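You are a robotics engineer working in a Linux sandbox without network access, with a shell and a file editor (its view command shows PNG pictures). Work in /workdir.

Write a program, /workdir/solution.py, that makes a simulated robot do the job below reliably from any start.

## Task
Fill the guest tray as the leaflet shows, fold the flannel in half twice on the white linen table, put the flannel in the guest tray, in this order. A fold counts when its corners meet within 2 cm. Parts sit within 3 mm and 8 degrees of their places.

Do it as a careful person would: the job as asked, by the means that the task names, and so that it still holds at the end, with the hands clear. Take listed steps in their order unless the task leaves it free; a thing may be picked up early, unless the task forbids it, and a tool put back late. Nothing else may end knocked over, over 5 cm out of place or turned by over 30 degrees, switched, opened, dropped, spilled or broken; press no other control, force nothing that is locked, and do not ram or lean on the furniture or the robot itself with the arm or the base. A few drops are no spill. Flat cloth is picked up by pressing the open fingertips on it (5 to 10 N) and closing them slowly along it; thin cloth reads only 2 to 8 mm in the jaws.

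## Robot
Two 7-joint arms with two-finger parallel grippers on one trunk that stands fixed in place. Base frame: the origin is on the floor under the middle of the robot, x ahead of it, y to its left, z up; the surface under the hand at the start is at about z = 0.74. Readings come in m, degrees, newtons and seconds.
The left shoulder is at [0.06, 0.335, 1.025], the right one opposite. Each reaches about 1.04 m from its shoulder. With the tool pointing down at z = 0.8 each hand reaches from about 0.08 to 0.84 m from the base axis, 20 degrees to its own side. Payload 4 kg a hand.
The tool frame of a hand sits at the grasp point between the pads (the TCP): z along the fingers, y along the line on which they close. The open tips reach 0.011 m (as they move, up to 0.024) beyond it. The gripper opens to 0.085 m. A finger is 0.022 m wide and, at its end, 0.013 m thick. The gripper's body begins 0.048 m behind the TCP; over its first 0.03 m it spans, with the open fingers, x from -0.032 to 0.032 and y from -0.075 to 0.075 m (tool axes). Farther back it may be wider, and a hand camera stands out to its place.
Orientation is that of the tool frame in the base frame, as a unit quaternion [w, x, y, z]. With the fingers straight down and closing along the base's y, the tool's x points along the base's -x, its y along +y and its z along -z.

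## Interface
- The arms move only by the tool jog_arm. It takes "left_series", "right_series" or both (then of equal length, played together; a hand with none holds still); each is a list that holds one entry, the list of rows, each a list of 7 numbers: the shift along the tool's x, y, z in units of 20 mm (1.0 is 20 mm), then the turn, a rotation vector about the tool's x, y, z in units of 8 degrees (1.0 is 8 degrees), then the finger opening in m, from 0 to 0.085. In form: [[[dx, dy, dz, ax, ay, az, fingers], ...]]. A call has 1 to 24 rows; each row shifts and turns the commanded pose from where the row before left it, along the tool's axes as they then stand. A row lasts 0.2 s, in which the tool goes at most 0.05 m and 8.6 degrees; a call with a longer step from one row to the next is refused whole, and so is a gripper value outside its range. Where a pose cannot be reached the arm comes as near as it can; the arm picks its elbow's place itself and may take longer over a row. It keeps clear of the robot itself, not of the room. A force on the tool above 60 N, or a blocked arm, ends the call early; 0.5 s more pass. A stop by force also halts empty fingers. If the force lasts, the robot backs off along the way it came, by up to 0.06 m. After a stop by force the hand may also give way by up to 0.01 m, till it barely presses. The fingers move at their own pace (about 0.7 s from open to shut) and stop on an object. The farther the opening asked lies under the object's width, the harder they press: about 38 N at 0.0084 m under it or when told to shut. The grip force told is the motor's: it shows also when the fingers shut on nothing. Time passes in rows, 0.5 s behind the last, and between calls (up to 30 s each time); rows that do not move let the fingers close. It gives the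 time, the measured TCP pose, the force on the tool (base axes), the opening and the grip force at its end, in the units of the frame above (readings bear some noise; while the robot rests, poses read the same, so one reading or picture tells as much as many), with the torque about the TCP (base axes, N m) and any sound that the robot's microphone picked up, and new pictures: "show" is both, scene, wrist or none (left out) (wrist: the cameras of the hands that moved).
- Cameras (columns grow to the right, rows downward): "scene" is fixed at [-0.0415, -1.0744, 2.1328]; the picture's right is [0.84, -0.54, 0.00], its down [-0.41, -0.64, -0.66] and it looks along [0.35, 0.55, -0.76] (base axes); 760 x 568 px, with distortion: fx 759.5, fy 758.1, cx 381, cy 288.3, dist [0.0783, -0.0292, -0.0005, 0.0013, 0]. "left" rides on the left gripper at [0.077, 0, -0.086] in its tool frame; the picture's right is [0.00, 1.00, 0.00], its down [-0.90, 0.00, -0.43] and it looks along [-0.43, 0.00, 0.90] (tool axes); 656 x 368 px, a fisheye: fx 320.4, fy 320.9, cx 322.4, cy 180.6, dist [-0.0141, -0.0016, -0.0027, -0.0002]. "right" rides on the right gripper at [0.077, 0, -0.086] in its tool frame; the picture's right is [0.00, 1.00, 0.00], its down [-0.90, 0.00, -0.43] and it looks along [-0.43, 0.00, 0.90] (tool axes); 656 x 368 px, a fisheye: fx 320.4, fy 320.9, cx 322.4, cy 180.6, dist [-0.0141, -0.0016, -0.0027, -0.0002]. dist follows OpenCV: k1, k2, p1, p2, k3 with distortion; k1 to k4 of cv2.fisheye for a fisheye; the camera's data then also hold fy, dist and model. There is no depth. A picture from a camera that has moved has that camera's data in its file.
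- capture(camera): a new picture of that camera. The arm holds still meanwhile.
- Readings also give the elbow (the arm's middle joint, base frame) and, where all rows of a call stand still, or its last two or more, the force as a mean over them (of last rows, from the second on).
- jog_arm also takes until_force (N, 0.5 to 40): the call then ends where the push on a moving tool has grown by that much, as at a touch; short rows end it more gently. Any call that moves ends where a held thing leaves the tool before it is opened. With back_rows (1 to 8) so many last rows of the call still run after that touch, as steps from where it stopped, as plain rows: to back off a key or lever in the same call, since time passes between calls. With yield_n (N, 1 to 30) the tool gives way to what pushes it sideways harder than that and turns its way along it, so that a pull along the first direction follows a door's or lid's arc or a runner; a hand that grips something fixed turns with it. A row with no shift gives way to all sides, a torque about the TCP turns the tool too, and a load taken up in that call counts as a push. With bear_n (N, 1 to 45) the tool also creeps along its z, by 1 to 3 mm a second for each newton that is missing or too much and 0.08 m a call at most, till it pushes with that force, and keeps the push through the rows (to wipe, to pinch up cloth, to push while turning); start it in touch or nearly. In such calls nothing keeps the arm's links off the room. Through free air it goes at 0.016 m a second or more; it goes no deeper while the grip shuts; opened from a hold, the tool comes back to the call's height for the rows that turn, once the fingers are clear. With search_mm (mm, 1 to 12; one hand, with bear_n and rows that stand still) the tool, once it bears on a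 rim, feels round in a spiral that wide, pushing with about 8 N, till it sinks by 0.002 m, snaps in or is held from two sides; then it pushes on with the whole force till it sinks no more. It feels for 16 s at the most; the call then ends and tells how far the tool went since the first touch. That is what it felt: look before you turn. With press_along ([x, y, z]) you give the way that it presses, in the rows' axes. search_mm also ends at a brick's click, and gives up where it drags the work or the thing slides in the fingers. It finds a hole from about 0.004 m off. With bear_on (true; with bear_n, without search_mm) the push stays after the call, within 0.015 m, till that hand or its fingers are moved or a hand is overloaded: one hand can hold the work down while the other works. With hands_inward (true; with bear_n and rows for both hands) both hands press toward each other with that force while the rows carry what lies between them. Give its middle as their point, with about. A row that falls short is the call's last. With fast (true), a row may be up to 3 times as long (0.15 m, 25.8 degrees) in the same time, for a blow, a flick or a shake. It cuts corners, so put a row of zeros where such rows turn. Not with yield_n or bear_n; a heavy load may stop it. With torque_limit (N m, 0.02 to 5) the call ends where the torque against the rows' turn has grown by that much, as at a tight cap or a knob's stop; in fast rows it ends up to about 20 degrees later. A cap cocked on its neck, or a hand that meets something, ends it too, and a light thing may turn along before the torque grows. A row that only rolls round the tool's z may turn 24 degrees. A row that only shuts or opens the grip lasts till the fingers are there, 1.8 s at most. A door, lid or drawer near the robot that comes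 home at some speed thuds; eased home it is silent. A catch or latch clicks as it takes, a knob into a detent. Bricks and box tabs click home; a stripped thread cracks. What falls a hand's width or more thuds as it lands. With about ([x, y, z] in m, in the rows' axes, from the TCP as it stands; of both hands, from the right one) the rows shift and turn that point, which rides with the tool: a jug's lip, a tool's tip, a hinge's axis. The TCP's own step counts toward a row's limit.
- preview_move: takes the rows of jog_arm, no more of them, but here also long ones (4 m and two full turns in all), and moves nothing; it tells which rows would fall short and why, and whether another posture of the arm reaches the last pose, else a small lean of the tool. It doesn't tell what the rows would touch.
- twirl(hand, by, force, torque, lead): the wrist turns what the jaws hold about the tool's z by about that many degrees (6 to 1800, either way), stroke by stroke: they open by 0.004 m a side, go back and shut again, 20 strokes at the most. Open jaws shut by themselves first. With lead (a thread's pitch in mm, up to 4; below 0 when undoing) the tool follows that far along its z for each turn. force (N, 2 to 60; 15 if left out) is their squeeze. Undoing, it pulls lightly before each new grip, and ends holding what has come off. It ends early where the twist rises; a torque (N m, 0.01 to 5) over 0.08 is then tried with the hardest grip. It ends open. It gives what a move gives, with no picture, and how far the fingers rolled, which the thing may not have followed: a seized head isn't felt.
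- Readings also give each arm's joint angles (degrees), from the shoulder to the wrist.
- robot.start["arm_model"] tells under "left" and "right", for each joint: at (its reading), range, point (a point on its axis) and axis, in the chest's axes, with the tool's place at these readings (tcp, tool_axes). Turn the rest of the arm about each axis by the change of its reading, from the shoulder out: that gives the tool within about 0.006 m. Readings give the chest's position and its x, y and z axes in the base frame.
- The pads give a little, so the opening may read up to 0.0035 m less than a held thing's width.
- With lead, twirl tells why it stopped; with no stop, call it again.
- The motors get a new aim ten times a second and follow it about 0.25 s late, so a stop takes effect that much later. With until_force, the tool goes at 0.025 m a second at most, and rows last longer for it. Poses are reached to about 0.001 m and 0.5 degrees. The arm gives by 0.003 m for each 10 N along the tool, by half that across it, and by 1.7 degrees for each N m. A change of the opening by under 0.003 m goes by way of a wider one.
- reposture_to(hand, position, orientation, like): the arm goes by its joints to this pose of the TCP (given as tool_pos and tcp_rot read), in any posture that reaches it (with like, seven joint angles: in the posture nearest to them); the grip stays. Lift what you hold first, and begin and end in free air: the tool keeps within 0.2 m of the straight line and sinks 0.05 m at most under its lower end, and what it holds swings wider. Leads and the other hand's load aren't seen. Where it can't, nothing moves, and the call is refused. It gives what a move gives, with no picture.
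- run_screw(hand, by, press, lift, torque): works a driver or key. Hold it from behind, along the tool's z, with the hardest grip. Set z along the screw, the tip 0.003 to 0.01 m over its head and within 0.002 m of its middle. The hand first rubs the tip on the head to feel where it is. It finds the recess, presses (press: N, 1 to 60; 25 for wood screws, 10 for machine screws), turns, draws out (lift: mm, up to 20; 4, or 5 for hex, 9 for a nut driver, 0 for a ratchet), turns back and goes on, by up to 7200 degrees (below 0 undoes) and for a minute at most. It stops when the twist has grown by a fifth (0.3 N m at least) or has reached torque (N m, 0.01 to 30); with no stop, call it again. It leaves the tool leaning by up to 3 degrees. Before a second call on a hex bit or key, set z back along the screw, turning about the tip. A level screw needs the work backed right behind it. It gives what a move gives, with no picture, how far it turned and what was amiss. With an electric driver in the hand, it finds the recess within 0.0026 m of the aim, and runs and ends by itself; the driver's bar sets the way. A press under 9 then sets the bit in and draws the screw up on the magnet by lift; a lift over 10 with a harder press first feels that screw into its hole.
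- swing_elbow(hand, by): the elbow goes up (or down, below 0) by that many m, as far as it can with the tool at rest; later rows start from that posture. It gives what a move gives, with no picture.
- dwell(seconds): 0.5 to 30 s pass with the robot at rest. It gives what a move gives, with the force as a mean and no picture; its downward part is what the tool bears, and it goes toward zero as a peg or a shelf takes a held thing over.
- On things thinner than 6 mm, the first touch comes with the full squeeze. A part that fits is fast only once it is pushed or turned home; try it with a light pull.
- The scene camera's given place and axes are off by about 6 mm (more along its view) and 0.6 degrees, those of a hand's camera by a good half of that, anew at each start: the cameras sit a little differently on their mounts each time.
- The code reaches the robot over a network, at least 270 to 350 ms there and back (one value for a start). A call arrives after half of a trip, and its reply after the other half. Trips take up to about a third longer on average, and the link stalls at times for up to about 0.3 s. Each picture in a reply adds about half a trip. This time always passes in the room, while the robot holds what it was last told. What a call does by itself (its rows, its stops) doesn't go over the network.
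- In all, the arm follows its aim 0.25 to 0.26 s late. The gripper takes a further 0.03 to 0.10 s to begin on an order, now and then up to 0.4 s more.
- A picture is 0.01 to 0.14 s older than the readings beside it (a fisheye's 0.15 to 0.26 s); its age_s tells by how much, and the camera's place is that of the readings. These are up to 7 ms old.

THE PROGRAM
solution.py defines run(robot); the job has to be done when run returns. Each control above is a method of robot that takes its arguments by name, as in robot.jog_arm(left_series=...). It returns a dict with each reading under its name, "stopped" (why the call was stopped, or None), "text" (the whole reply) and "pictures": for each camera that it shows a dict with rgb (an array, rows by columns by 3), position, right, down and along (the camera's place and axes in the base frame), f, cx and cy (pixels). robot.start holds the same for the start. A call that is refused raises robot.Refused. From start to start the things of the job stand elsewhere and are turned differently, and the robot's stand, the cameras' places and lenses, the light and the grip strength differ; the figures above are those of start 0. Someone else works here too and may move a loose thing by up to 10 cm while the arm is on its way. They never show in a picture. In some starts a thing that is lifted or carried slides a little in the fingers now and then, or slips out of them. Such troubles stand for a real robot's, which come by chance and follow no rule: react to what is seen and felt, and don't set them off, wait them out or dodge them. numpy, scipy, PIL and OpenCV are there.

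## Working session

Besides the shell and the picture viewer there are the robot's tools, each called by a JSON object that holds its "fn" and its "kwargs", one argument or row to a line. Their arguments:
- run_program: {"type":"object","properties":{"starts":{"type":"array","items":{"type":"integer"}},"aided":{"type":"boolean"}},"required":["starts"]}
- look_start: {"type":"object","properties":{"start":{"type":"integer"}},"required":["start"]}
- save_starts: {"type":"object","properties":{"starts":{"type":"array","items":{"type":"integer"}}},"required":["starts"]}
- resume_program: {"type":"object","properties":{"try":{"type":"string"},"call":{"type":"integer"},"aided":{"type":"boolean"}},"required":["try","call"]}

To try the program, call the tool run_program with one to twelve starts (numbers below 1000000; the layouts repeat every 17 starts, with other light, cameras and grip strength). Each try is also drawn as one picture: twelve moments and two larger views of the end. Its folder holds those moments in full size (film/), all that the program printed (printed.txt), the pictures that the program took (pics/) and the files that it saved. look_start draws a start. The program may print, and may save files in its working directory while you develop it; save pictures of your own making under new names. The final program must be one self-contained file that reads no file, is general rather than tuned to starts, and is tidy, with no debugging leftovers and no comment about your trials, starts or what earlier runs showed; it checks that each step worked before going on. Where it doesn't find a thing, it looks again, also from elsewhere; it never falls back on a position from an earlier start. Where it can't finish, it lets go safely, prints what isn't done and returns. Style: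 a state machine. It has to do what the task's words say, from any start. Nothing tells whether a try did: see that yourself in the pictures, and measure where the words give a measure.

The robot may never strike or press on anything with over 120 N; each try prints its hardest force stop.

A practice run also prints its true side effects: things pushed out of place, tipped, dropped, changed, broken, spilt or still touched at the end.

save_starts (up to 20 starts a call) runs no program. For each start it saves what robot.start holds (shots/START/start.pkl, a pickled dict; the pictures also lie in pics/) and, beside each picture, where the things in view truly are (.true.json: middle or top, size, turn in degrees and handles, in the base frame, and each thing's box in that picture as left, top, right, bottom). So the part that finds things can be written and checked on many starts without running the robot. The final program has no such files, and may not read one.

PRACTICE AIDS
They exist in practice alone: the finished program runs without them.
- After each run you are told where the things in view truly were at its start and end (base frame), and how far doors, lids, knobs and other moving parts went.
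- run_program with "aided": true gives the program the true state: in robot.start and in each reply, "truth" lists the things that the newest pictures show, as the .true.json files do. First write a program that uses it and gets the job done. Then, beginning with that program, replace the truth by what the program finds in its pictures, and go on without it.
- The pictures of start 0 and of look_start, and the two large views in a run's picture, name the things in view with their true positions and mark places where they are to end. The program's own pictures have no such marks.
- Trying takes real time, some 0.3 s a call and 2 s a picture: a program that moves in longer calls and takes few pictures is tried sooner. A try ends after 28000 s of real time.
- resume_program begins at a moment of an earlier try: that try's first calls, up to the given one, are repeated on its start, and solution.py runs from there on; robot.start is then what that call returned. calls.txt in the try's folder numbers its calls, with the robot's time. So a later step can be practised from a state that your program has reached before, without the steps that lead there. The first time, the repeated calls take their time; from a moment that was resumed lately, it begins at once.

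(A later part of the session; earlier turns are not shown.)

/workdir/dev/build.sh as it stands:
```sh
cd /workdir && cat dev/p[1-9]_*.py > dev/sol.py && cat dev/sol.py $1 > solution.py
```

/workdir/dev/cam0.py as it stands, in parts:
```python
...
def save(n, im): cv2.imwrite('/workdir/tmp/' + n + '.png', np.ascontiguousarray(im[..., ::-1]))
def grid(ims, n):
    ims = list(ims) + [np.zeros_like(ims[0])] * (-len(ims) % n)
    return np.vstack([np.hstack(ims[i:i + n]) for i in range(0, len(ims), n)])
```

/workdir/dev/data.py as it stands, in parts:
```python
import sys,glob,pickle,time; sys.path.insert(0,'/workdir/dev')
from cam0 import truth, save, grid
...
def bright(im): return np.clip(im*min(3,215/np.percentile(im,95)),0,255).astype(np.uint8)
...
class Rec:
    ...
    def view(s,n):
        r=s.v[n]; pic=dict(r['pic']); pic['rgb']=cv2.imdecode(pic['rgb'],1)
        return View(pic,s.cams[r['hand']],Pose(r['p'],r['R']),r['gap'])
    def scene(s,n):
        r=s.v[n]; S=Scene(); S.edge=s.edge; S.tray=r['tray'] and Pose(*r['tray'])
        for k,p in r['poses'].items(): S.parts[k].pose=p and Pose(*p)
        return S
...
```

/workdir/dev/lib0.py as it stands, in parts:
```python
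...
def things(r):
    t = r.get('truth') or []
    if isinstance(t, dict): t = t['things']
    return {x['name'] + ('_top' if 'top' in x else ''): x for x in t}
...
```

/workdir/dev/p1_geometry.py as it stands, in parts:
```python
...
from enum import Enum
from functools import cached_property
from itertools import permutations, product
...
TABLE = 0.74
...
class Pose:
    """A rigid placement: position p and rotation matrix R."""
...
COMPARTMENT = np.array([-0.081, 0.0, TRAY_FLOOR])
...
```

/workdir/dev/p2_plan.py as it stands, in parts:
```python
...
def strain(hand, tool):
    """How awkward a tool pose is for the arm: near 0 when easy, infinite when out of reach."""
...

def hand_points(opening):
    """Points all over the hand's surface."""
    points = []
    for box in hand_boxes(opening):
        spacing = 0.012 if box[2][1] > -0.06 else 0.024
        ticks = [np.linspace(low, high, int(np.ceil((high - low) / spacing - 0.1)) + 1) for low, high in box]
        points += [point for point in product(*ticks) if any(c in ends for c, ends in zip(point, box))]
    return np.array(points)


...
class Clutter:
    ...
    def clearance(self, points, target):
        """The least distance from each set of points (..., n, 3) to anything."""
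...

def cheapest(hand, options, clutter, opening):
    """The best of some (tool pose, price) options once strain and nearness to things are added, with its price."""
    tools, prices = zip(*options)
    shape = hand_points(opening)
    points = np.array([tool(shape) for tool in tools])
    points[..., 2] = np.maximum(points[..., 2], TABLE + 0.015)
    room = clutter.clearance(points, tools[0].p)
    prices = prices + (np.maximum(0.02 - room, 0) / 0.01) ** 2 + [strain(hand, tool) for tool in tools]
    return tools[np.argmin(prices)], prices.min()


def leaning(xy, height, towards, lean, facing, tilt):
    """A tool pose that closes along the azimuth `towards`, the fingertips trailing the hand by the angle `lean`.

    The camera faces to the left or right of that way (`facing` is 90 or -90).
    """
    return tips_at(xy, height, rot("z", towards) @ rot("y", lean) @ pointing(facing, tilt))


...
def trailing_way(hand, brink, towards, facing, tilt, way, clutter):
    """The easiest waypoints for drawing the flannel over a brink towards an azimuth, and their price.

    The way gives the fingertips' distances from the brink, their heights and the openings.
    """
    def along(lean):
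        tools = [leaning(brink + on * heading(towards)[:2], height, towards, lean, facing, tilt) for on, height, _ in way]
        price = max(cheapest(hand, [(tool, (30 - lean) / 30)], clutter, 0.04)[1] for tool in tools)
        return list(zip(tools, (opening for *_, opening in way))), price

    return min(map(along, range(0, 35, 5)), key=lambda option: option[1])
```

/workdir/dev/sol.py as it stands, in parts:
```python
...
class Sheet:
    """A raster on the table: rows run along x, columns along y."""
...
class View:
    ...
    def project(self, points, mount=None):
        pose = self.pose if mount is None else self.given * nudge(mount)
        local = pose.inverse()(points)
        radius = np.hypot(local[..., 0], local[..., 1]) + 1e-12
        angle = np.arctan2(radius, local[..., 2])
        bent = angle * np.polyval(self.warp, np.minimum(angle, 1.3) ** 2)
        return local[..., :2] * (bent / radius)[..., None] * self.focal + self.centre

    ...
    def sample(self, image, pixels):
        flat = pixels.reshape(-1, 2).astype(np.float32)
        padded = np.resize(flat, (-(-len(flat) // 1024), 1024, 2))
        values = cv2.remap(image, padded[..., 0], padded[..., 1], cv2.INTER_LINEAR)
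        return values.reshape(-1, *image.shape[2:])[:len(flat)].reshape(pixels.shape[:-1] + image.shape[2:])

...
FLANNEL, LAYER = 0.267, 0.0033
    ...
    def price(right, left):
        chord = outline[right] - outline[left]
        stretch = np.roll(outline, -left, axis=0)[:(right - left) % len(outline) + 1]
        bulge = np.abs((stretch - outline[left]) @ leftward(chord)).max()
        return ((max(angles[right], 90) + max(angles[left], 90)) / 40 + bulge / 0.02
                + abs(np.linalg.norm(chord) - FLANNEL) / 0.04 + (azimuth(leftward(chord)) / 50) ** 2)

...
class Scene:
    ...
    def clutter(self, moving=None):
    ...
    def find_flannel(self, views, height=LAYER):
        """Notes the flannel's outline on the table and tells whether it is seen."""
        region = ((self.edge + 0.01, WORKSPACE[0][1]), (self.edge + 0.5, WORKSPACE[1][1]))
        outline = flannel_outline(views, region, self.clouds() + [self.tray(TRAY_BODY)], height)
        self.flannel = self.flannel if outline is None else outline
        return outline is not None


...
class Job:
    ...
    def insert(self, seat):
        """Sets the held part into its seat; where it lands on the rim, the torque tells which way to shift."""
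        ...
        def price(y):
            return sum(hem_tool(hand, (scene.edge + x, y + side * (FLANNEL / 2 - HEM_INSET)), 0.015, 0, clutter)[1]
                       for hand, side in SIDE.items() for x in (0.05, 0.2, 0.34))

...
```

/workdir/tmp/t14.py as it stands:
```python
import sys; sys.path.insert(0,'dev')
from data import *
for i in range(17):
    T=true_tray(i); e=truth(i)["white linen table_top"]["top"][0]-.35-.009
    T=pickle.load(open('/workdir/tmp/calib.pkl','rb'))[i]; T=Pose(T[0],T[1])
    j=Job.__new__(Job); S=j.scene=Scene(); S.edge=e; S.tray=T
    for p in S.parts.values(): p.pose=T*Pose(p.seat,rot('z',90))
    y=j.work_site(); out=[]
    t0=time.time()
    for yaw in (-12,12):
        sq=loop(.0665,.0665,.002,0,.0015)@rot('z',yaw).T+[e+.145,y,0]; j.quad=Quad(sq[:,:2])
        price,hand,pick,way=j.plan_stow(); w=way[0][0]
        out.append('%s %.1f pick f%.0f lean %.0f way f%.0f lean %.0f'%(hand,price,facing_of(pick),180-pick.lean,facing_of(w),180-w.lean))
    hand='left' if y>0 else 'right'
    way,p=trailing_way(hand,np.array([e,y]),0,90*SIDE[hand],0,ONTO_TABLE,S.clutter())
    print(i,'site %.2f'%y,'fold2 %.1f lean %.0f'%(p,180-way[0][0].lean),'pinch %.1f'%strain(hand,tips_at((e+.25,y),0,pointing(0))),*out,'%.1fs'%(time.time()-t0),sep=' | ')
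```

```bash
cd /workdir && python3 - <<'E'
p='dev/p2_plan.py'; s=open(p).read()
a=s.index("def cheapest"); b=s.index("def leaning")
s=s[:a]+'''def pose_prices(hand, tools, clutter, opening):
    """What each tool pose costs in strain and in nearness to things."""
    prices = np.array([strain(hand, tool) for tool in tools])
    usable = np.flatnonzero(np.isfinite(prices))
    if len(usable):
        points = np.array([tools[i](hand_points(opening)) for i in usable])
        points[..., 2] = np.maximum(points[..., 2], TABLE + 0.015)
        prices[usable] += (np.maximum(0.02 - clutter.clearance(points, tools[0].p), 0) / 0.01) ** 2
    return prices


def cheapest(hand, options, clutter, opening):
    """The best of some (tool pose, price) options, with its whole price."""
    tools, prices = zip(*options)
    prices = prices + pose_prices(hand, tools, clutter, opening)
    return tools[np.argmin(prices)], prices.min()


'''+s[b:]
s=s.replace("price = max(cheapest(hand, [(tool, (30 - lean) / 30)], clutter, 0.04)[1] for tool in tools)","price = (30 - lean) / 30 + pose_prices(hand, tools[::2], clutter, 0.04).max()")
s=s.replace("return min(map(along, range(0, 35, 5)), key","return min(map(along, (0, 10, 20, 30)), key")
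s=s.replace("def hand_points","@cache\ndef hand_points")
open(p,'w').write(s)
p='dev/p1_geometry.py'; s=open(p).read()
s=s.replace("from functools import cached_property","from functools import cache, cached_property")
open(p,'w').write(s)
E
sh dev/build.sh "dev/x_log.py"; python3 tmp/t14.py | cut -c1-200 | sed -n '3,7p;12p;16p'
```

```text
2 | site -0.30 | fold2 0.2 lean 30 | pinch 0.0 | right 1.6 pick f78 lean 9 way f-5 lean 20 | right 1.6 pick f-78 lean 9 way f-5 lean 20 | 1.5s
3 | site -0.32 | fold2 0.2 lean 30 | pinch 0.0 | right 1.1 pick f78 lean 9 way f-21 lean 20 | right 1.0 pick f-78 lean 9 way f-21 lean 20 | 1.7s
4 | site 0.19 | fold2 0.8 lean 10 | pinch 0.0 | right 2.2 pick f78 lean 22 way f12 lean 22 | left 2.2 pick f-78 lean 13 way f12 lean 31 | 1.4s
5 | site 0.24 | fold2 0.4 lean 20 | pinch 0.0 | right 2.2 pick f78 lean 22 way f-15 lean 22 | left 2.4 pick f-78 lean 22 way f-15 lean 20 | 1.6s
6 | site -0.34 | fold2 0.4 lean 20 | pinch 0.0 | right 2.6 pick f78 lean 9 way f-26 lean 30 | right 2.6 pick f-78 lean 9 way f-26 lean 30 | 1.3s
11 | site 0.19 | fold2 0.5 lean 20 | pinch 0.0 | right 1.9 pick f78 lean 13 way f-4 lean 22 | left 3.1 pick f-78 lean 31 way f-4 lean 30 | 1.3s
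15 | site -0.20 | fold2 0.8 lean 10 | pinch 0.0 | right 2.4 pick f78 lean 22 way f-3 lean 20 | right 2.3 pick f-78 lean 9 way f-3 lean 30 | 2.1s
```

{"fn": "run_program", "kwargs": {
  "starts": [1,2,3,4,6,7,9,11,13,14,15,16],
  "aided": true
}}

```text
start 1: the program ran to its end; ended at 32 s after 8 calls; force stops 0; side effects: none; picture: runs/037_start1/film.png
truly, at the start (base frame, m): guest tray middle [0.607, 0.129, 0.754], turned -81.0 degrees; guest soap dish middle [0.517, -0.07, 0.753], turned 154.0 degrees; guest soap middle [0.52, -0.331, 0.751], turned -117.0 degrees; rinsing tumbler middle [0.66, -0.31, 0.783], turned 76.0 degrees; cotton pad jar middle [0.528, -0.198, 0.763], turned 12.0 degrees; jar lid middle [0.648, -0.223, 0.755], turned 53.0 degrees; small shampoo bottle middle [0.419, -0.179, 0.78], turned -32.0 degrees; small conditioner bottle middle [0.707, -0.044, 0.78], turned 101.0 degrees; small lotion bottle middle [0.422, -0.106, 0.78], turned -143.0 degrees; flannel middle [0.642, 0.398, 0.756]; white linen table top [0.735, 0.15, 0.74], turned 90.0 degrees; guest tray top [0.527, 0.116, 0.746], turned -81.0 degrees
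truly, at the end (base frame, m): guest tray middle [0.607, 0.129, 0.754], turned -81.0 degrees; guest soap dish middle [0.517, -0.07, 0.753], turned 154.0 degrees; guest soap middle [0.52, -0.331, 0.751], turned -117.0 degrees; rinsing tumbler middle [0.66, -0.31, 0.783], turned 76.0 degrees; cotton pad jar middle [0.528, -0.198, 0.763], turned 12.0 degrees; jar lid middle [0.648, -0.223, 0.755], turned 53.0 degrees; small shampoo bottle middle [0.419, -0.179, 0.78], turned -32.0 degrees; small conditioner bottle middle [0.707, -0.044, 0.78], turned 101.0 degrees; small lotion bottle middle [0.422, -0.106, 0.78], turned -143.0 degrees; flannel middle [0.642, 0.398, 0.756]; white linen table top [0.735, 0.15, 0.74], turned 90.0 degrees; guest tray top [0.527, 0.116, 0.746], turned -81.0 degrees; guest tray leaflet middle [0.922, 0.047, 0.873], turned -89.0 degrees
SURVEY: an arm fell short

start 2: the program ran to its end; ended at 565 s after 188 calls; force stops 0; side effects: none; picture: runs/037_start2/film.png
truly, at the start (base frame, m): guest tray middle [0.564, -0.002, 0.754], turned 85.0 degrees; guest soap dish middle [0.614, -0.218, 0.753], turned 42.0 degrees; guest soap middle [0.561, -0.343, 0.751], turned 40.0 degrees; rinsing tumbler middle [0.478, -0.193, 0.783], turned -141.0 degrees; cotton pad jar middle [0.439, -0.388, 0.763], turned -78.0 degrees; jar lid middle [0.643, -0.324, 0.755], turned -17.0 degrees; small shampoo bottle middle [0.715, -0.203, 0.78], turned -87.0 degrees; small conditioner bottle middle [0.463, -0.317, 0.78], turned -45.0 degrees; small lotion bottle middle [0.772, -0.249, 0.78], turned -142.0 degrees; flannel middle [0.557, 0.397, 0.754]; white linen table top [0.685, 0.15, 0.74], turned 90.0 degrees; guest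 tray top [0.645, -0.008, 0.746], turned 85.0 degrees; guest tray leaflet middle [0.892, 0.073, 0.873], turned -90.0 degrees
truly, at the end (base frame, m): guest tray middle [0.564, -0.002, 0.754], turned 85.0 degrees; guest soap dish middle [0.513, -0.037, 0.759], turned 85.0 degrees; guest soap middle [0.513, -0.039, 0.771], turned 86.0 degrees; rinsing tumbler middle [0.521, 0.055, 0.789], turned -136.0 degrees; cotton pad jar middle [0.437, 0.069, 0.769], turned -82.0 degrees; jar lid middle [0.437, 0.069, 0.799], turned -1.0 degrees; small shampoo bottle middle [0.409, -0.06, 0.786], turned -82.0 degrees; small conditioner bottle middle [0.454, -0.029, 0.786], turned -39.0 degrees; small lotion bottle middle [0.415, 0.008, 0.786], turned -147.0 degrees; flannel middle [0.64, -0.002, 0.76]; white linen table top [0.685, 0.15, 0.74], turned 90.0 degrees; guest tray top [0.645, -0.008, 0.746], turned 85.0 degrees; guest tray leaflet middle [0.892, 0.073, 0.873], turned -90.0 degrees
quad 0 [0.541 0.42 ] [0.257 0.224 0.232 0.106] yaw -6.6 blunt 0.070 ragged 0.028
quad 0 [ 0.506 -0.302] [0.264 0.266 0.256 0.261] yaw -0.1 blunt 0.006 ragged 0.008
quad 0 [ 0.493 -0.299] [0.263 0.264 0.263 0.269] yaw 1.3 blunt 0.005 ragged 0.005
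quad 1 [ 0.572 -0.295] [0.268 0.13  0.266 0.134] yaw 0.4 blunt 0.004 ragged 0.003
quad 2 [ 0.464 -0.294] [0.139 0.158 0.127 0.136] yaw -2.3 blunt 0.012 ragged 0.009
stow right 1.58

start 3: the program ran to its end; ended at 560 s after 182 calls; force stops 0; side effects: none; picture: runs/037_start3/film.png
truly, at the start (base frame, m): guest tray middle [0.59, 0.012, 0.754], turned -111.0 degrees; guest soap dish middle [0.478, -0.322, 0.753], turned -70.0 degrees; guest soap middle [0.437, -0.191, 0.751], turned 3.0 degrees; rinsing tumbler middle [0.612, -0.239, 0.783], turned 103.0 degrees; cotton pad jar middle [0.374, -0.264, 0.763], turned -107.0 degrees; jar lid middle [0.667, -0.336, 0.755], turned 117.0 degrees; small shampoo bottle middle [0.59, -0.322, 0.78], turned -176.0 degrees; small conditioner bottle middle [0.685, -0.255, 0.78], turned 40.0 degrees; small lotion bottle middle [0.731, -0.402, 0.78], turned -11.0 degrees; flannel middle [0.492, 0.261, 0.759]; white linen table top [0.685, 0.1, 0.74], turned 90.0 degrees; guest tray top [0.515, 0.041, 0.746], turned -111.0 degrees
truly, at the end (base frame, m): guest tray middle [0.59, 0.012, 0.754], turned -111.0 degrees; guest soap dish middle [0.651, 0.032, 0.759], turned 69.0 degrees; guest soap middle [0.651, 0.031, 0.771], turned 69.0 degrees; rinsing tumbler middle [0.617, -0.054, 0.789], turned 101.0 degrees; cotton pad jar middle [0.692, -0.092, 0.769], turned -148.0 degrees; jar lid middle [0.692, -0.092, 0.799], turned 127.0 degrees; small shampoo bottle middle [0.755, 0.024, 0.786], turned -177.0 degrees; small conditioner bottle middle [0.704, 0.007, 0.786], turned 38.0 degrees; small lotion bottle middle [0.731, -0.041, 0.786], turned -12.0 degrees; flannel middle [0.515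, 0.045, 0.759]; white linen table top [0.685, 0.1, 0.74], turned 90.0 degrees; guest tray top [0.515, 0.041, 0.746], turned -111.0 degrees
quad 0 [0.497 0.256] [0.237 0.237 0.087 0.215] yaw -12.6 blunt 0.071 ragged 0.014
quad 0 [ 0.509 -0.32 ] [0.266 0.262 0.257 0.265] yaw 0.8 blunt 0.007 ragged 0.005
quad 1 [ 0.584 -0.319] [0.27  0.13  0.259 0.132] yaw -1.4 blunt 0.005 ragged 0.004
quad 2 [ 0.472 -0.325] [0.136 0.145 0.13  0.128] yaw 4.7 blunt 0.012 ragged 0.007
stow right 1.01

start 4: the program ran to its end; ended at 344 s after 97 calls; force stops 0; side effects: none; picture: runs/037_start4/film.png
truly, at the start (base frame, m): guest tray middle [0.714, -0.116, 0.754], turned -78.0 degrees; guest soap dish middle [0.639, -0.347, 0.753], turned -90.0 degrees; guest soap middle [0.591, -0.477, 0.751], turned 9.0 degrees; rinsing tumbler middle [0.775, -0.464, 0.783], turned 20.0 degrees; cotton pad jar middle [0.554, -0.359, 0.763], turned 18.0 degrees; jar lid middle [0.79, -0.34, 0.755], turned -149.0 degrees; small shampoo bottle middle [0.48, -0.493, 0.78], turned 140.0 degrees; small conditioner bottle middle [0.686, -0.477, 0.78], turned 81.0 degrees; small lotion bottle middle [0.619, -0.568, 0.78], turned 48.0 degrees; flannel middle [0.611, 0.119, 0.755]; white linen table top [0.785, -0.05, 0.74], turned 90.0 degrees; guest tray top [0.635, -0.133, 0.746], turned -78.0 degrees
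truly, at the end (base frame, m): guest tray middle [0.714, -0.116, 0.754], turned -78.0 degrees; guest soap dish middle [0.64, -0.347, 0.753], turned -90.0 degrees; guest soap middle [0.591, -0.478, 0.751], turned 10.0 degrees; rinsing tumbler middle [0.775, -0.464, 0.783], turned 20.0 degrees; cotton pad jar middle [0.59, -0.429, 0.764], turned 33.0 degrees; jar lid middle [0.79, -0.34, 0.755], turned -149.0 degrees; small shampoo bottle middle [0.846, -0.017, 0.786], turned 142.0 degrees; small conditioner bottle middle [0.812, -0.059, 0.786], turned 93.0 degrees; small lotion bottle middle [0.86, -0.084, 0.786], turned 78.0 degrees; flannel middle [0.611, 0.119, 0.755]; white linen table top [0.785, -0.05, 0.74], turned 90.0 degrees; guest tray top [0.635, -0.133, 0.746], turned -78.0 degrees
PICK: stopped in row 3 (right hand): the held thing left the tool; the commanded pose is now the measured one
PLACE: stopped in row 1 (right hand): the held thing left the tool; the commanded pose is now the measured one
SEARCH: not found: jar
SEARCH: not found: jar
SEARCH: not found: jar
SEARCH: not found: jar

start 6: the program ran to its end; ended at 608 s after 201 calls; force stops 0; side effects: none; picture: runs/037_start6/film.png
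truly, at the start (base frame, m): guest tray middle [0.642, 0.013, 0.754], turned 64.0 degrees; guest soap dish middle [0.459, -0.218, 0.753], turned -20.0 degrees; guest soap middle [0.437, -0.306, 0.751], turned -32.0 degrees; rinsing tumbler middle [0.636, -0.408, 0.783], turned -144.0 degrees; cotton pad jar middle [0.551, -0.476, 0.763], turned 169.0 degrees; jar lid middle [0.734, -0.233, 0.755], turned 88.0 degrees; small shampoo bottle middle [0.51, -0.402, 0.78], turned 161.0 degrees; small conditioner bottle middle [0.801, -0.392, 0.78], turned 117.0 degrees; small lotion bottle middle [0.569, -0.191, 0.78], turned 113.0 degrees; flannel middle [0.611, 0.334, 0.755]; white linen table top [0.735, 0.1, 0.74], turned 90.0 degrees; guest tray top [0.715, -0.022, 0.746], turned 64.0 degrees
truly, at the end (base frame, m): guest tray middle [0.642, 0.013, 0.754], turned 64.0 degrees; guest soap dish middle [0.581, -0.002, 0.759], turned 64.0 degrees; guest soap middle [0.582, -0.001, 0.771], turned -116.0 degrees; rinsing tumbler middle [0.622, 0.082, 0.789], turned -130.0 degrees; cotton pad jar middle [0.549, 0.125, 0.769], turned -177.0 degrees; jar lid middle [0.549, 0.125, 0.799], turned 92.0 degrees; small shampoo bottle middle [0.476, 0.015, 0.786], turned 175.0 degrees; small conditioner bottle middle [0.53, 0.027, 0.786], turned -178.0 degrees; small lotion bottle middle [0.506, 0.077, 0.786], turned 97.0 degrees; flannel middle [0.72, -0.016, 0.759]; white linen table top [0.735, 0.1, 0.74], turned 90.0 degrees; guest tray top [0.715, -0.022, 0.746], turned 64.0 degrees; guest tray leaflet middle [0.965, 0.123, 0.873], turned -91.0 degrees
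quad 0 [0.596 0.355] [0.253 0.212 0.237 0.114] yaw -8.0 blunt 0.074 ragged 0.030
quad 0 [ 0.551 -0.335] [0.265 0.264 0.256 0.26 ] yaw -0.1 blunt 0.007 ragged 0.007
quad 0 [ 0.542 -0.328] [0.263 0.269 0.264 0.264] yaw -1.9 blunt 0.007 ragged 0.005
quad 1 [ 0.633 -0.323] [0.269 0.131 0.268 0.132] yaw -9.4 blunt 0.012 ragged 0.006
quad 2 [ 0.519 -0.321] [0.142 0.142 0.127 0.136] yaw 3.0 blunt 0.013 ragged 0.010
stow right 2.72

start 7: the program ran to its end; ended at 582 s after 186 calls; force stops 0; side effects: none; picture: runs/037_start7/film.png
truly, at the start (base frame, m): guest tray middle [0.564, 0.1, 0.754], turned -89.0 degrees; guest soap dish middle [0.557, -0.196, 0.753], turned -100.0 degrees; guest soap middle [0.447, -0.233, 0.751], turned 111.0 degrees; rinsing tumbler middle [0.532, -0.378, 0.783], turned -83.0 degrees; cotton pad jar middle [0.439, -0.337, 0.763], turned 152.0 degrees; jar lid middle [0.642, -0.127, 0.755], turned 137.0 degrees; small shampoo bottle middle [0.444, -0.427, 0.78], turned -172.0 degrees; small conditioner bottle middle [0.857, -0.3, 0.78], turned 162.0 degrees; small lotion bottle middle [0.415, -0.108, 0.78], turned -39.0 degrees; flannel middle [0.541, 0.394, 0.757]; white linen table top [0.685, 0.15, 0.74], turned 90.0 degrees; guest tray top [0.483, 0.098, 0.746], turned -89.0 degrees
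truly, at the end (base frame, m): guest tray middle [0.564, 0.1, 0.754], turned -89.0 degrees; guest soap dish middle [0.612, 0.141, 0.759], turned -89.0 degrees; guest soap middle [0.611, 0.142, 0.771], turned 91.0 degrees; rinsing tumbler middle [0.615, 0.048, 0.789], turned -73.0 degrees; cotton pad jar middle [0.698, 0.042, 0.769], turned 174.0 degrees; jar lid middle [0.698, 0.043, 0.799], turned 139.0 degrees; small shampoo bottle middle [0.712, 0.173, 0.786], turned -172.0 degrees; small conditioner bottle middle [0.67, 0.139, 0.786], turned 166.0 degrees; small lotion bottle middle [0.714, 0.105, 0.786], turned -1.0 degrees; flannel middle [0.481, 0.096, 0.758]; white linen table top [0.685, 0.15, 0.74], turned 90.0 degrees; guest tray top [0.483, 0.098, 0.746], turned -89.0 degrees
quad 0 [0.53  0.399] [0.234 0.215 0.165 0.131] yaw -2.9 blunt 0.028 ragged 0.023
quad 0 [ 0.518 -0.159] [0.263 0.263 0.26  0.26 ] yaw -7.5 blunt 0.007 ragged 0.007
quad 1 [ 0.591 -0.17 ] [0.267 0.131 0.263 0.128] yaw -8.4 blunt 0.005 ragged 0.005
quad 2 [ 0.466 -0.165] [0.135 0.145 0.129 0.128] yaw -4.5 blunt 0.006 ragged 0.006
stow right 0.93

start 9: the program ran to its end; ended at 521 s after 176 calls; force stops 0; side effects: guest flannel is still touched; picture: runs/037_start9/film.png
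truly, at the start (base frame, m): guest tray middle [0.563, 0.08, 0.754], turned -109.0 degrees; guest soap dish middle [0.417, -0.155, 0.753], turned -29.0 degrees; guest soap middle [0.649, -0.34, 0.751], turned 111.0 degrees; rinsing tumbler middle [0.567, -0.173, 0.783], turned -116.0 degrees; cotton pad jar middle [0.816, -0.243, 0.763], turned 41.0 degrees; jar lid middle [0.696, -0.204, 0.755], turned 172.0 degrees; small shampoo bottle middle [0.588, -0.357, 0.78], turned 9.0 degrees; small conditioner bottle middle [0.506, -0.325, 0.78], turned 112.0 degrees; small lotion bottle middle [0.412, -0.25, 0.78], turned 104.0 degrees; flannel middle [0.612, 0.394, 0.756]; white linen table top [0.685, 0.15, 0.74], turned 90.0 degrees; guest tray top [0.486, 0.107, 0.746], turned -109.0 degrees; guest tray leaflet middle [0.902, 0.098, 0.873], turned -91.0 degrees
truly, at the end (base frame, m): guest tray middle [0.563, 0.08, 0.754], turned -109.0 degrees; guest soap dish middle [0.622, 0.102, 0.759], turned 71.0 degrees; guest soap middle [0.622, 0.103, 0.771], turned 71.0 degrees; rinsing tumbler middle [0.592, 0.015, 0.789], turned -115.0 degrees; cotton pad jar middle [0.668, -0.021, 0.769], turned 63.0 degrees; jar lid middle [0.668, -0.02, 0.799], turned 173.0 degrees; small shampoo bottle middle [0.727, 0.097, 0.786], turned 9.0 degrees; small conditioner bottle middle [0.677, 0.078, 0.786], turned 113.0 degrees; small lotion bottle middle [0.706, 0.032, 0.786], turned 105.0 degrees; flannel middle [0.51, 0.02, 0.907]; white linen table top [0.685, 0.15, 0.74], turned 90.0 degrees; guest tray top [0.486, 0.107, 0.746], turned -109.0 degrees; guest tray leaflet middle [0.902, 0.098, 0.873], turned -91.0 degrees
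quad 0 [0.599 0.407] [0.243 0.248 0.191 0.107] yaw -6.3 blunt 0.072 ragged 0.027
quad 0 [ 0.509 -0.24 ] [0.264 0.263 0.26  0.267] yaw -0.4 blunt 0.008 ragged 0.008
quad 1 [ 0.584 -0.24 ] [0.268 0.133 0.262 0.13 ] yaw -1.3 blunt 0.006 ragged 0.003
quad 2 [ 0.473 -0.246] [0.137 0.151 0.13  0.127] yaw 2.0 blunt 0.016 ragged 0.011
stow right 0.98
STOW: an arm fell short

start 11: the program ran to its end; ended at 203 s after 55 calls; force stops 0; side effects: none; picture: runs/037_start11/film.png
truly, at the start (base frame, m): guest tray middle [0.601, -0.127, 0.754], turned 86.0 degrees; guest soap dish middle [0.485, -0.381, 0.753], turned -88.0 degrees; guest soap middle [0.536, -0.505, 0.751], turned -166.0 degrees; rinsing tumbler middle [0.736, -0.518, 0.783], turned -176.0 degrees; cotton pad jar middle [0.683, -0.379, 0.763], turned -163.0 degrees; jar lid middle [0.631, -0.511, 0.755], turned 3.0 degrees; small shampoo bottle middle [0.426, -0.59, 0.78], turned 120.0 degrees; small conditioner bottle middle [0.564, -0.391, 0.78], turned -174.0 degrees; small lotion bottle middle [0.471, -0.463, 0.78], turned 19.0 degrees; flannel middle [0.568, 0.195, 0.756]; white linen table top [0.735, -0.05, 0.74], turned 90.0 degrees; guest tray top [0.682, -0.133, 0.746], turned 86.0 degrees
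truly, at the end (base frame, m): guest tray middle [0.601, -0.127, 0.754], turned 86.0 degrees; guest soap dish middle [0.485, -0.381, 0.753], turned -88.0 degrees; guest soap middle [0.536, -0.505, 0.751], turned -166.0 degrees; rinsing tumbler middle [0.736, -0.518, 0.783], turned -176.0 degrees; cotton pad jar middle [0.683, -0.379, 0.763], turned -163.0 degrees; jar lid middle [0.631, -0.511, 0.755], turned 3.0 degrees; small shampoo bottle middle [0.426, -0.59, 0.78], turned 120.0 degrees; small conditioner bottle middle [0.491, -0.155, 0.786], turned -178.0 degrees; small lotion bottle middle [0.452, -0.118, 0.786], turned 64.0 degrees; flannel middle [0.568, 0.195, 0.756]; white linen table top [0.735, -0.05, 0.74], turned 90.0 degrees; guest tray top [0.682, -0.132, 0.746], turned 86.0 degrees; guest tray leaflet middle [0.911, -0.112, 0.873], turned -91.0 degrees
PICK: the orange bottle is not where it was
PICK: the orange bottle is not where it was
PICK: the orange bottle is not where it was
PICK: the orange bottle is not where it was

start 13: the program ran to its end; ended at 416 s after 142 calls; force stops 0; side effects: none; picture: runs/037_start13/film.png
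truly, at the start (base frame, m): guest tray middle [0.595, 0.039, 0.754], turned -84.0 degrees; guest soap dish middle [0.552, -0.154, 0.753], turned 25.0 degrees; guest soap middle [0.481, -0.246, 0.751], turned 5.0 degrees; rinsing tumbler middle [0.667, -0.292, 0.783], turned 176.0 degrees; cotton pad jar middle [0.803, -0.337, 0.763], turned 59.0 degrees; jar lid middle [0.664, -0.151, 0.755], turned 85.0 degrees; small shampoo bottle middle [0.439, -0.484, 0.78], turned 57.0 degrees; small conditioner bottle middle [0.606, -0.287, 0.78], turned 85.0 degrees; small lotion bottle middle [0.549, -0.437, 0.78], turned 151.0 degrees; flannel middle [0.57, 0.368, 0.759]; white linen table top [0.685, 0.1, 0.74], turned 90.0 degrees; guest tray top [0.514, 0.03, 0.746], turned -84.0 degrees; guest tray leaflet middle [0.919, 0.167, 0.873], turned -91.0 degrees
truly, at the end (base frame, m): guest tray middle [0.595, 0.039, 0.754], turned -84.0 degrees; guest soap dish middle [0.638, 0.083, 0.759], turned 96.0 degrees; guest soap middle [0.637, 0.083, 0.771], turned 95.0 degrees; rinsing tumbler middle [0.649, -0.008, 0.789], turned 172.0 degrees; cotton pad jar middle [0.733, -0.007, 0.769], turned 114.0 degrees; jar lid middle [0.733, -0.007, 0.799], turned 81.0 degrees; small shampoo bottle middle [0.737, 0.126, 0.786], turned 63.0 degrees; small conditioner bottle middle [0.698, 0.087, 0.786], turned 110.0 degrees; small lotion bottle middle [0.744, 0.058, 0.786], turned 147.0 degrees; flannel middle [0.569, 0.367, 0.757]; white linen table top [0.685, 0.1, 0.74], turned 90.0 degrees; guest tray top [0.514, 0.03, 0.746], turned -84.0 degrees; guest tray leaflet middle [0.919, 0.167, 0.873], turned -91.0 degrees
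quad 0 [0.552 0.371] [0.213 0.21  0.196 0.109] yaw 17.2 blunt 0.022 ragged 0.024
SPREAD: stopped in row 4 (left hand): the held thing left the tool; the commanded pose is now the measured one

start 14: the program ran to its end; ended at 455 s after 137 calls; force stops 0; side effects: none; picture: runs/037_start14/film.png
truly, at the start (base frame, m): guest tray middle [0.588, -0.033, 0.754], turned -90.0 degrees; guest soap dish middle [0.39, -0.198, 0.753], turned -8.0 degrees; guest soap middle [0.428, -0.448, 0.751], turned -154.0 degrees; rinsing tumbler middle [0.63, -0.338, 0.783], turned -85.0 degrees; cotton pad jar middle [0.748, -0.402, 0.763], turned 24.0 degrees; jar lid middle [0.48, -0.204, 0.755], turned -6.0 degrees; small shampoo bottle middle [0.627, -0.259, 0.78], turned 81.0 degrees; small conditioner bottle middle [0.528, -0.364, 0.78], turned 97.0 degrees; small lotion bottle middle [0.412, -0.337, 0.78], turned -82.0 degrees; flannel middle [0.63, 0.277, 0.755]; white linen table top [0.685, 0.05, 0.74], turned 90.0 degrees; guest tray top [0.507, -0.034, 0.746], turned -90.0 degrees
truly, at the end (base frame, m): guest tray middle [0.588, -0.033, 0.754], turned -90.0 degrees; guest soap dish middle [0.476, -0.015, 0.759], turned 95.0 degrees; guest soap middle [0.428, -0.448, 0.751], turned -154.0 degrees; rinsing tumbler middle [0.637, -0.085, 0.789], turned -84.0 degrees; cotton pad jar middle [0.722, -0.093, 0.769], turned 73.0 degrees; jar lid middle [0.723, -0.094, 0.799], turned -17.0 degrees; small shampoo bottle middle [0.738, 0.038, 0.786], turned 152.0 degrees; small conditioner bottle middle [0.695, 0.003, 0.786], turned 97.0 degrees; small lotion bottle middle [0.738, -0.031, 0.786], turned -94.0 degrees; flannel middle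 [0.63, 0.277, 0.755]; white linen table top [0.685, 0.05, 0.74], turned 90.0 degrees; guest tray top [0.507, -0.034, 0.746], turned -90.0 degrees
PLACE: stopped in row 1 (left hand): the held thing left the tool; the commanded pose is now the measured one
SEARCH: not found: dish
SEARCH: not found: dish
SEARCH: not found: dish
SEARCH: not found: dish

start 15: the program ran to its end; ended at 646 s after 212 calls; force stops 0; side effects: none; picture: runs/037_start15/film.png
truly, at the start (base frame, m): guest tray middle [0.699, 0.113, 0.754], turned -93.0 degrees; guest soap dish middle [0.516, -0.235, 0.753], turned 79.0 degrees; guest soap middle [0.505, -0.367, 0.751], turned -49.0 degrees; rinsing tumbler middle [0.843, -0.156, 0.783], turned 173.0 degrees; cotton pad jar middle [0.93, -0.332, 0.763], turned 160.0 degrees; jar lid middle [0.754, -0.075, 0.755], turned 40.0 degrees; small shampoo bottle middle [0.444, -0.261, 0.78], turned -151.0 degrees; small conditioner bottle middle [0.555, -0.13, 0.78], turned 72.0 degrees; small lotion bottle middle [0.74, -0.235, 0.78], turned 146.0 degrees; flannel middle [0.628, 0.363, 0.757]; white linen table top [0.785, 0.15, 0.74], turned 90.0 degrees; guest tray top [0.618, 0.117, 0.746], turned -93.0 degrees
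truly, at the end (base frame, m): guest tray middle [0.699, 0.113, 0.754], turned -93.0 degrees; guest soap dish middle [0.749, 0.15, 0.759], turned 87.0 degrees; guest soap middle [0.747, 0.151, 0.771], turned -92.0 degrees; rinsing tumbler middle [0.745, 0.059, 0.789], turned 170.0 degrees; cotton pad jar middle [0.829, 0.047, 0.769], turned -173.0 degrees; jar lid middle [0.829, 0.047, 0.799], turned 38.0 degrees; small shampoo bottle middle [0.852, 0.177, 0.786], turned -153.0 degrees; small conditioner bottle middle [0.808, 0.145, 0.786], turned 39.0 degrees; small lotion bottle middle [0.849, 0.109, 0.786], turned 154.0 degrees; flannel middle [0.616, 0.124, 0.759]; white linen table top [0.785, 0.15, 0.74], turned 90.0 degrees; guest tray top [0.618, 0.117, 0.746], turned -93.0 degrees
quad 0 [0.611 0.373] [0.236 0.256 0.211 0.098] yaw 3.2 blunt 0.077 ragged 0.028
quad 0 [ 0.606 -0.181] [0.263 0.261 0.259 0.268] yaw -1.5 blunt 0.007 ragged 0.007
quad 1 [ 0.686 -0.183] [0.268 0.131 0.258 0.133] yaw -5.5 blunt 0.006 ragged 0.005
quad 2 [ 0.575 -0.188] [0.136 0.149 0.13  0.129] yaw 4.0 blunt 0.015 ragged 0.010
stow right 2.11

start 16: the program ran to its end; ended at 589 s after 186 calls; force stops 0; side effects: none; picture: runs/037_start16/film.png
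truly, at the start (base frame, m): guest tray middle [0.535, 0.115, 0.754], turned -100.0 degrees; guest soap dish middle [0.459, -0.232, 0.753], turned -102.0 degrees; guest soap middle [0.698, -0.357, 0.751], turned 136.0 degrees; rinsing tumbler middle [0.502, -0.332, 0.783], turned -87.0 degrees; cotton pad jar middle [0.776, -0.276, 0.763], turned 18.0 degrees; jar lid middle [0.41, -0.4, 0.755], turned 75.0 degrees; small shampoo bottle middle [0.479, -0.427, 0.78], turned -137.0 degrees; small conditioner bottle middle [0.674, -0.202, 0.78], turned 141.0 degrees; small lotion bottle middle [0.527, -0.133, 0.78], turned 55.0 degrees; flannel middle [0.526, 0.382, 0.755]; white linen table top [0.685, 0.15, 0.74], turned 90.0 degrees; guest tray top [0.455, 0.129, 0.746], turned -100.0 degrees
truly, at the end (base frame, m): guest tray middle [0.535, 0.115, 0.754], turned -100.0 degrees; guest soap dish middle [0.59, 0.145, 0.759], turned -100.0 degrees; guest soap middle [0.59, 0.146, 0.771], turned -100.0 degrees; rinsing tumbler middle [0.573, 0.055, 0.789], turned -87.0 degrees; cotton pad jar middle [0.655, 0.031, 0.769], turned 57.0 degrees; jar lid middle [0.655, 0.031, 0.799], turned 74.0 degrees; small shampoo bottle middle [0.695, 0.156, 0.786], turned -137.0 degrees; small conditioner bottle middle [0.648, 0.131, 0.786], turned 131.0 degrees; small lotion bottle middle [0.683, 0.089, 0.786], turned 55.0 degrees; flannel middle [0.454, 0.129, 0.758]; white linen table top [0.685, 0.15, 0.74], turned 90.0 degrees; guest tray top [0.456, 0.129, 0.746], turned -100.0 degrees
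quad 0 [0.516 0.407] [0.27  0.211 0.209 0.129] yaw -25.2 blunt 0.089 ragged 0.026
quad 0 [ 0.506 -0.201] [0.263 0.266 0.259 0.262] yaw -0.4 blunt 0.008 ragged 0.008
quad 1 [ 0.578 -0.201] [0.268 0.132 0.263 0.126] yaw 0.1 blunt 0.004 ragged 0.006
quad 2 [ 0.478 -0.214] [0.137 0.136 0.128 0.128] yaw 13.5 blunt 0.006 ragged 0.004
stow right 0.98
```

```bash
cd /workdir
cat > dev/end_show.py <<'E'
# usage: end_show.py RUN starts...   fold 1, fold 2 (ortho) and the inspect views, one row a start
import sys; sys.path.insert(0,'/workdir/dev')
from data import *
N=260; ims=[]
for st in sys.argv[2:]:
    R=Rec(sys.argv[1],st); row=[]
    for f in (1,2):
        ns=[n for n,r in enumerate(R.v) if r['state']=='assess' and r['hand']=='left' and r['folds']==f]
        if not ns: row.append(np.zeros((N,N,3),np.uint8)); continue
        n=ns[-1]; vs=[R.view(n),R.view(n+1)]; S=R.scene(n); h=LAYER*2**f; S.find_flannel(vs,h)
        o=S.flannel; c=(o.min(0)+o.max(0))/2; half=.15 if f<2 else .1
        sh=Sheet(c-half,c+half,2*half/N); v=vs[0 if c[1]>0 else 1]
        im=v.sample(bright(v.rgb),v.project(sh.points(h)))[:N,:N][::-1,::-1].copy(); cv2.putText(im,f'{st} folds {f}',(3,14),0,.45,(255,0,255),1); row.append(im)
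    for n in [n for n,r in enumerate(R.v) if r['state']=='inspect'][:3]:
        v=R.view(n); c=v.project(Pose(*R.v[n]['tray'])(COMPARTMENT)); row.append(cv2.getRectSubPix(bright(v.rgb),(N,N),tuple(map(float,c))))
    ims+=row+[np.zeros((N,N,3),np.uint8)]*(5-len(row))
save('a',grid(ims,5))
E
python3 dev/end_show.py 037 2 3 6 7 15 16
```

```text
(no output)
```

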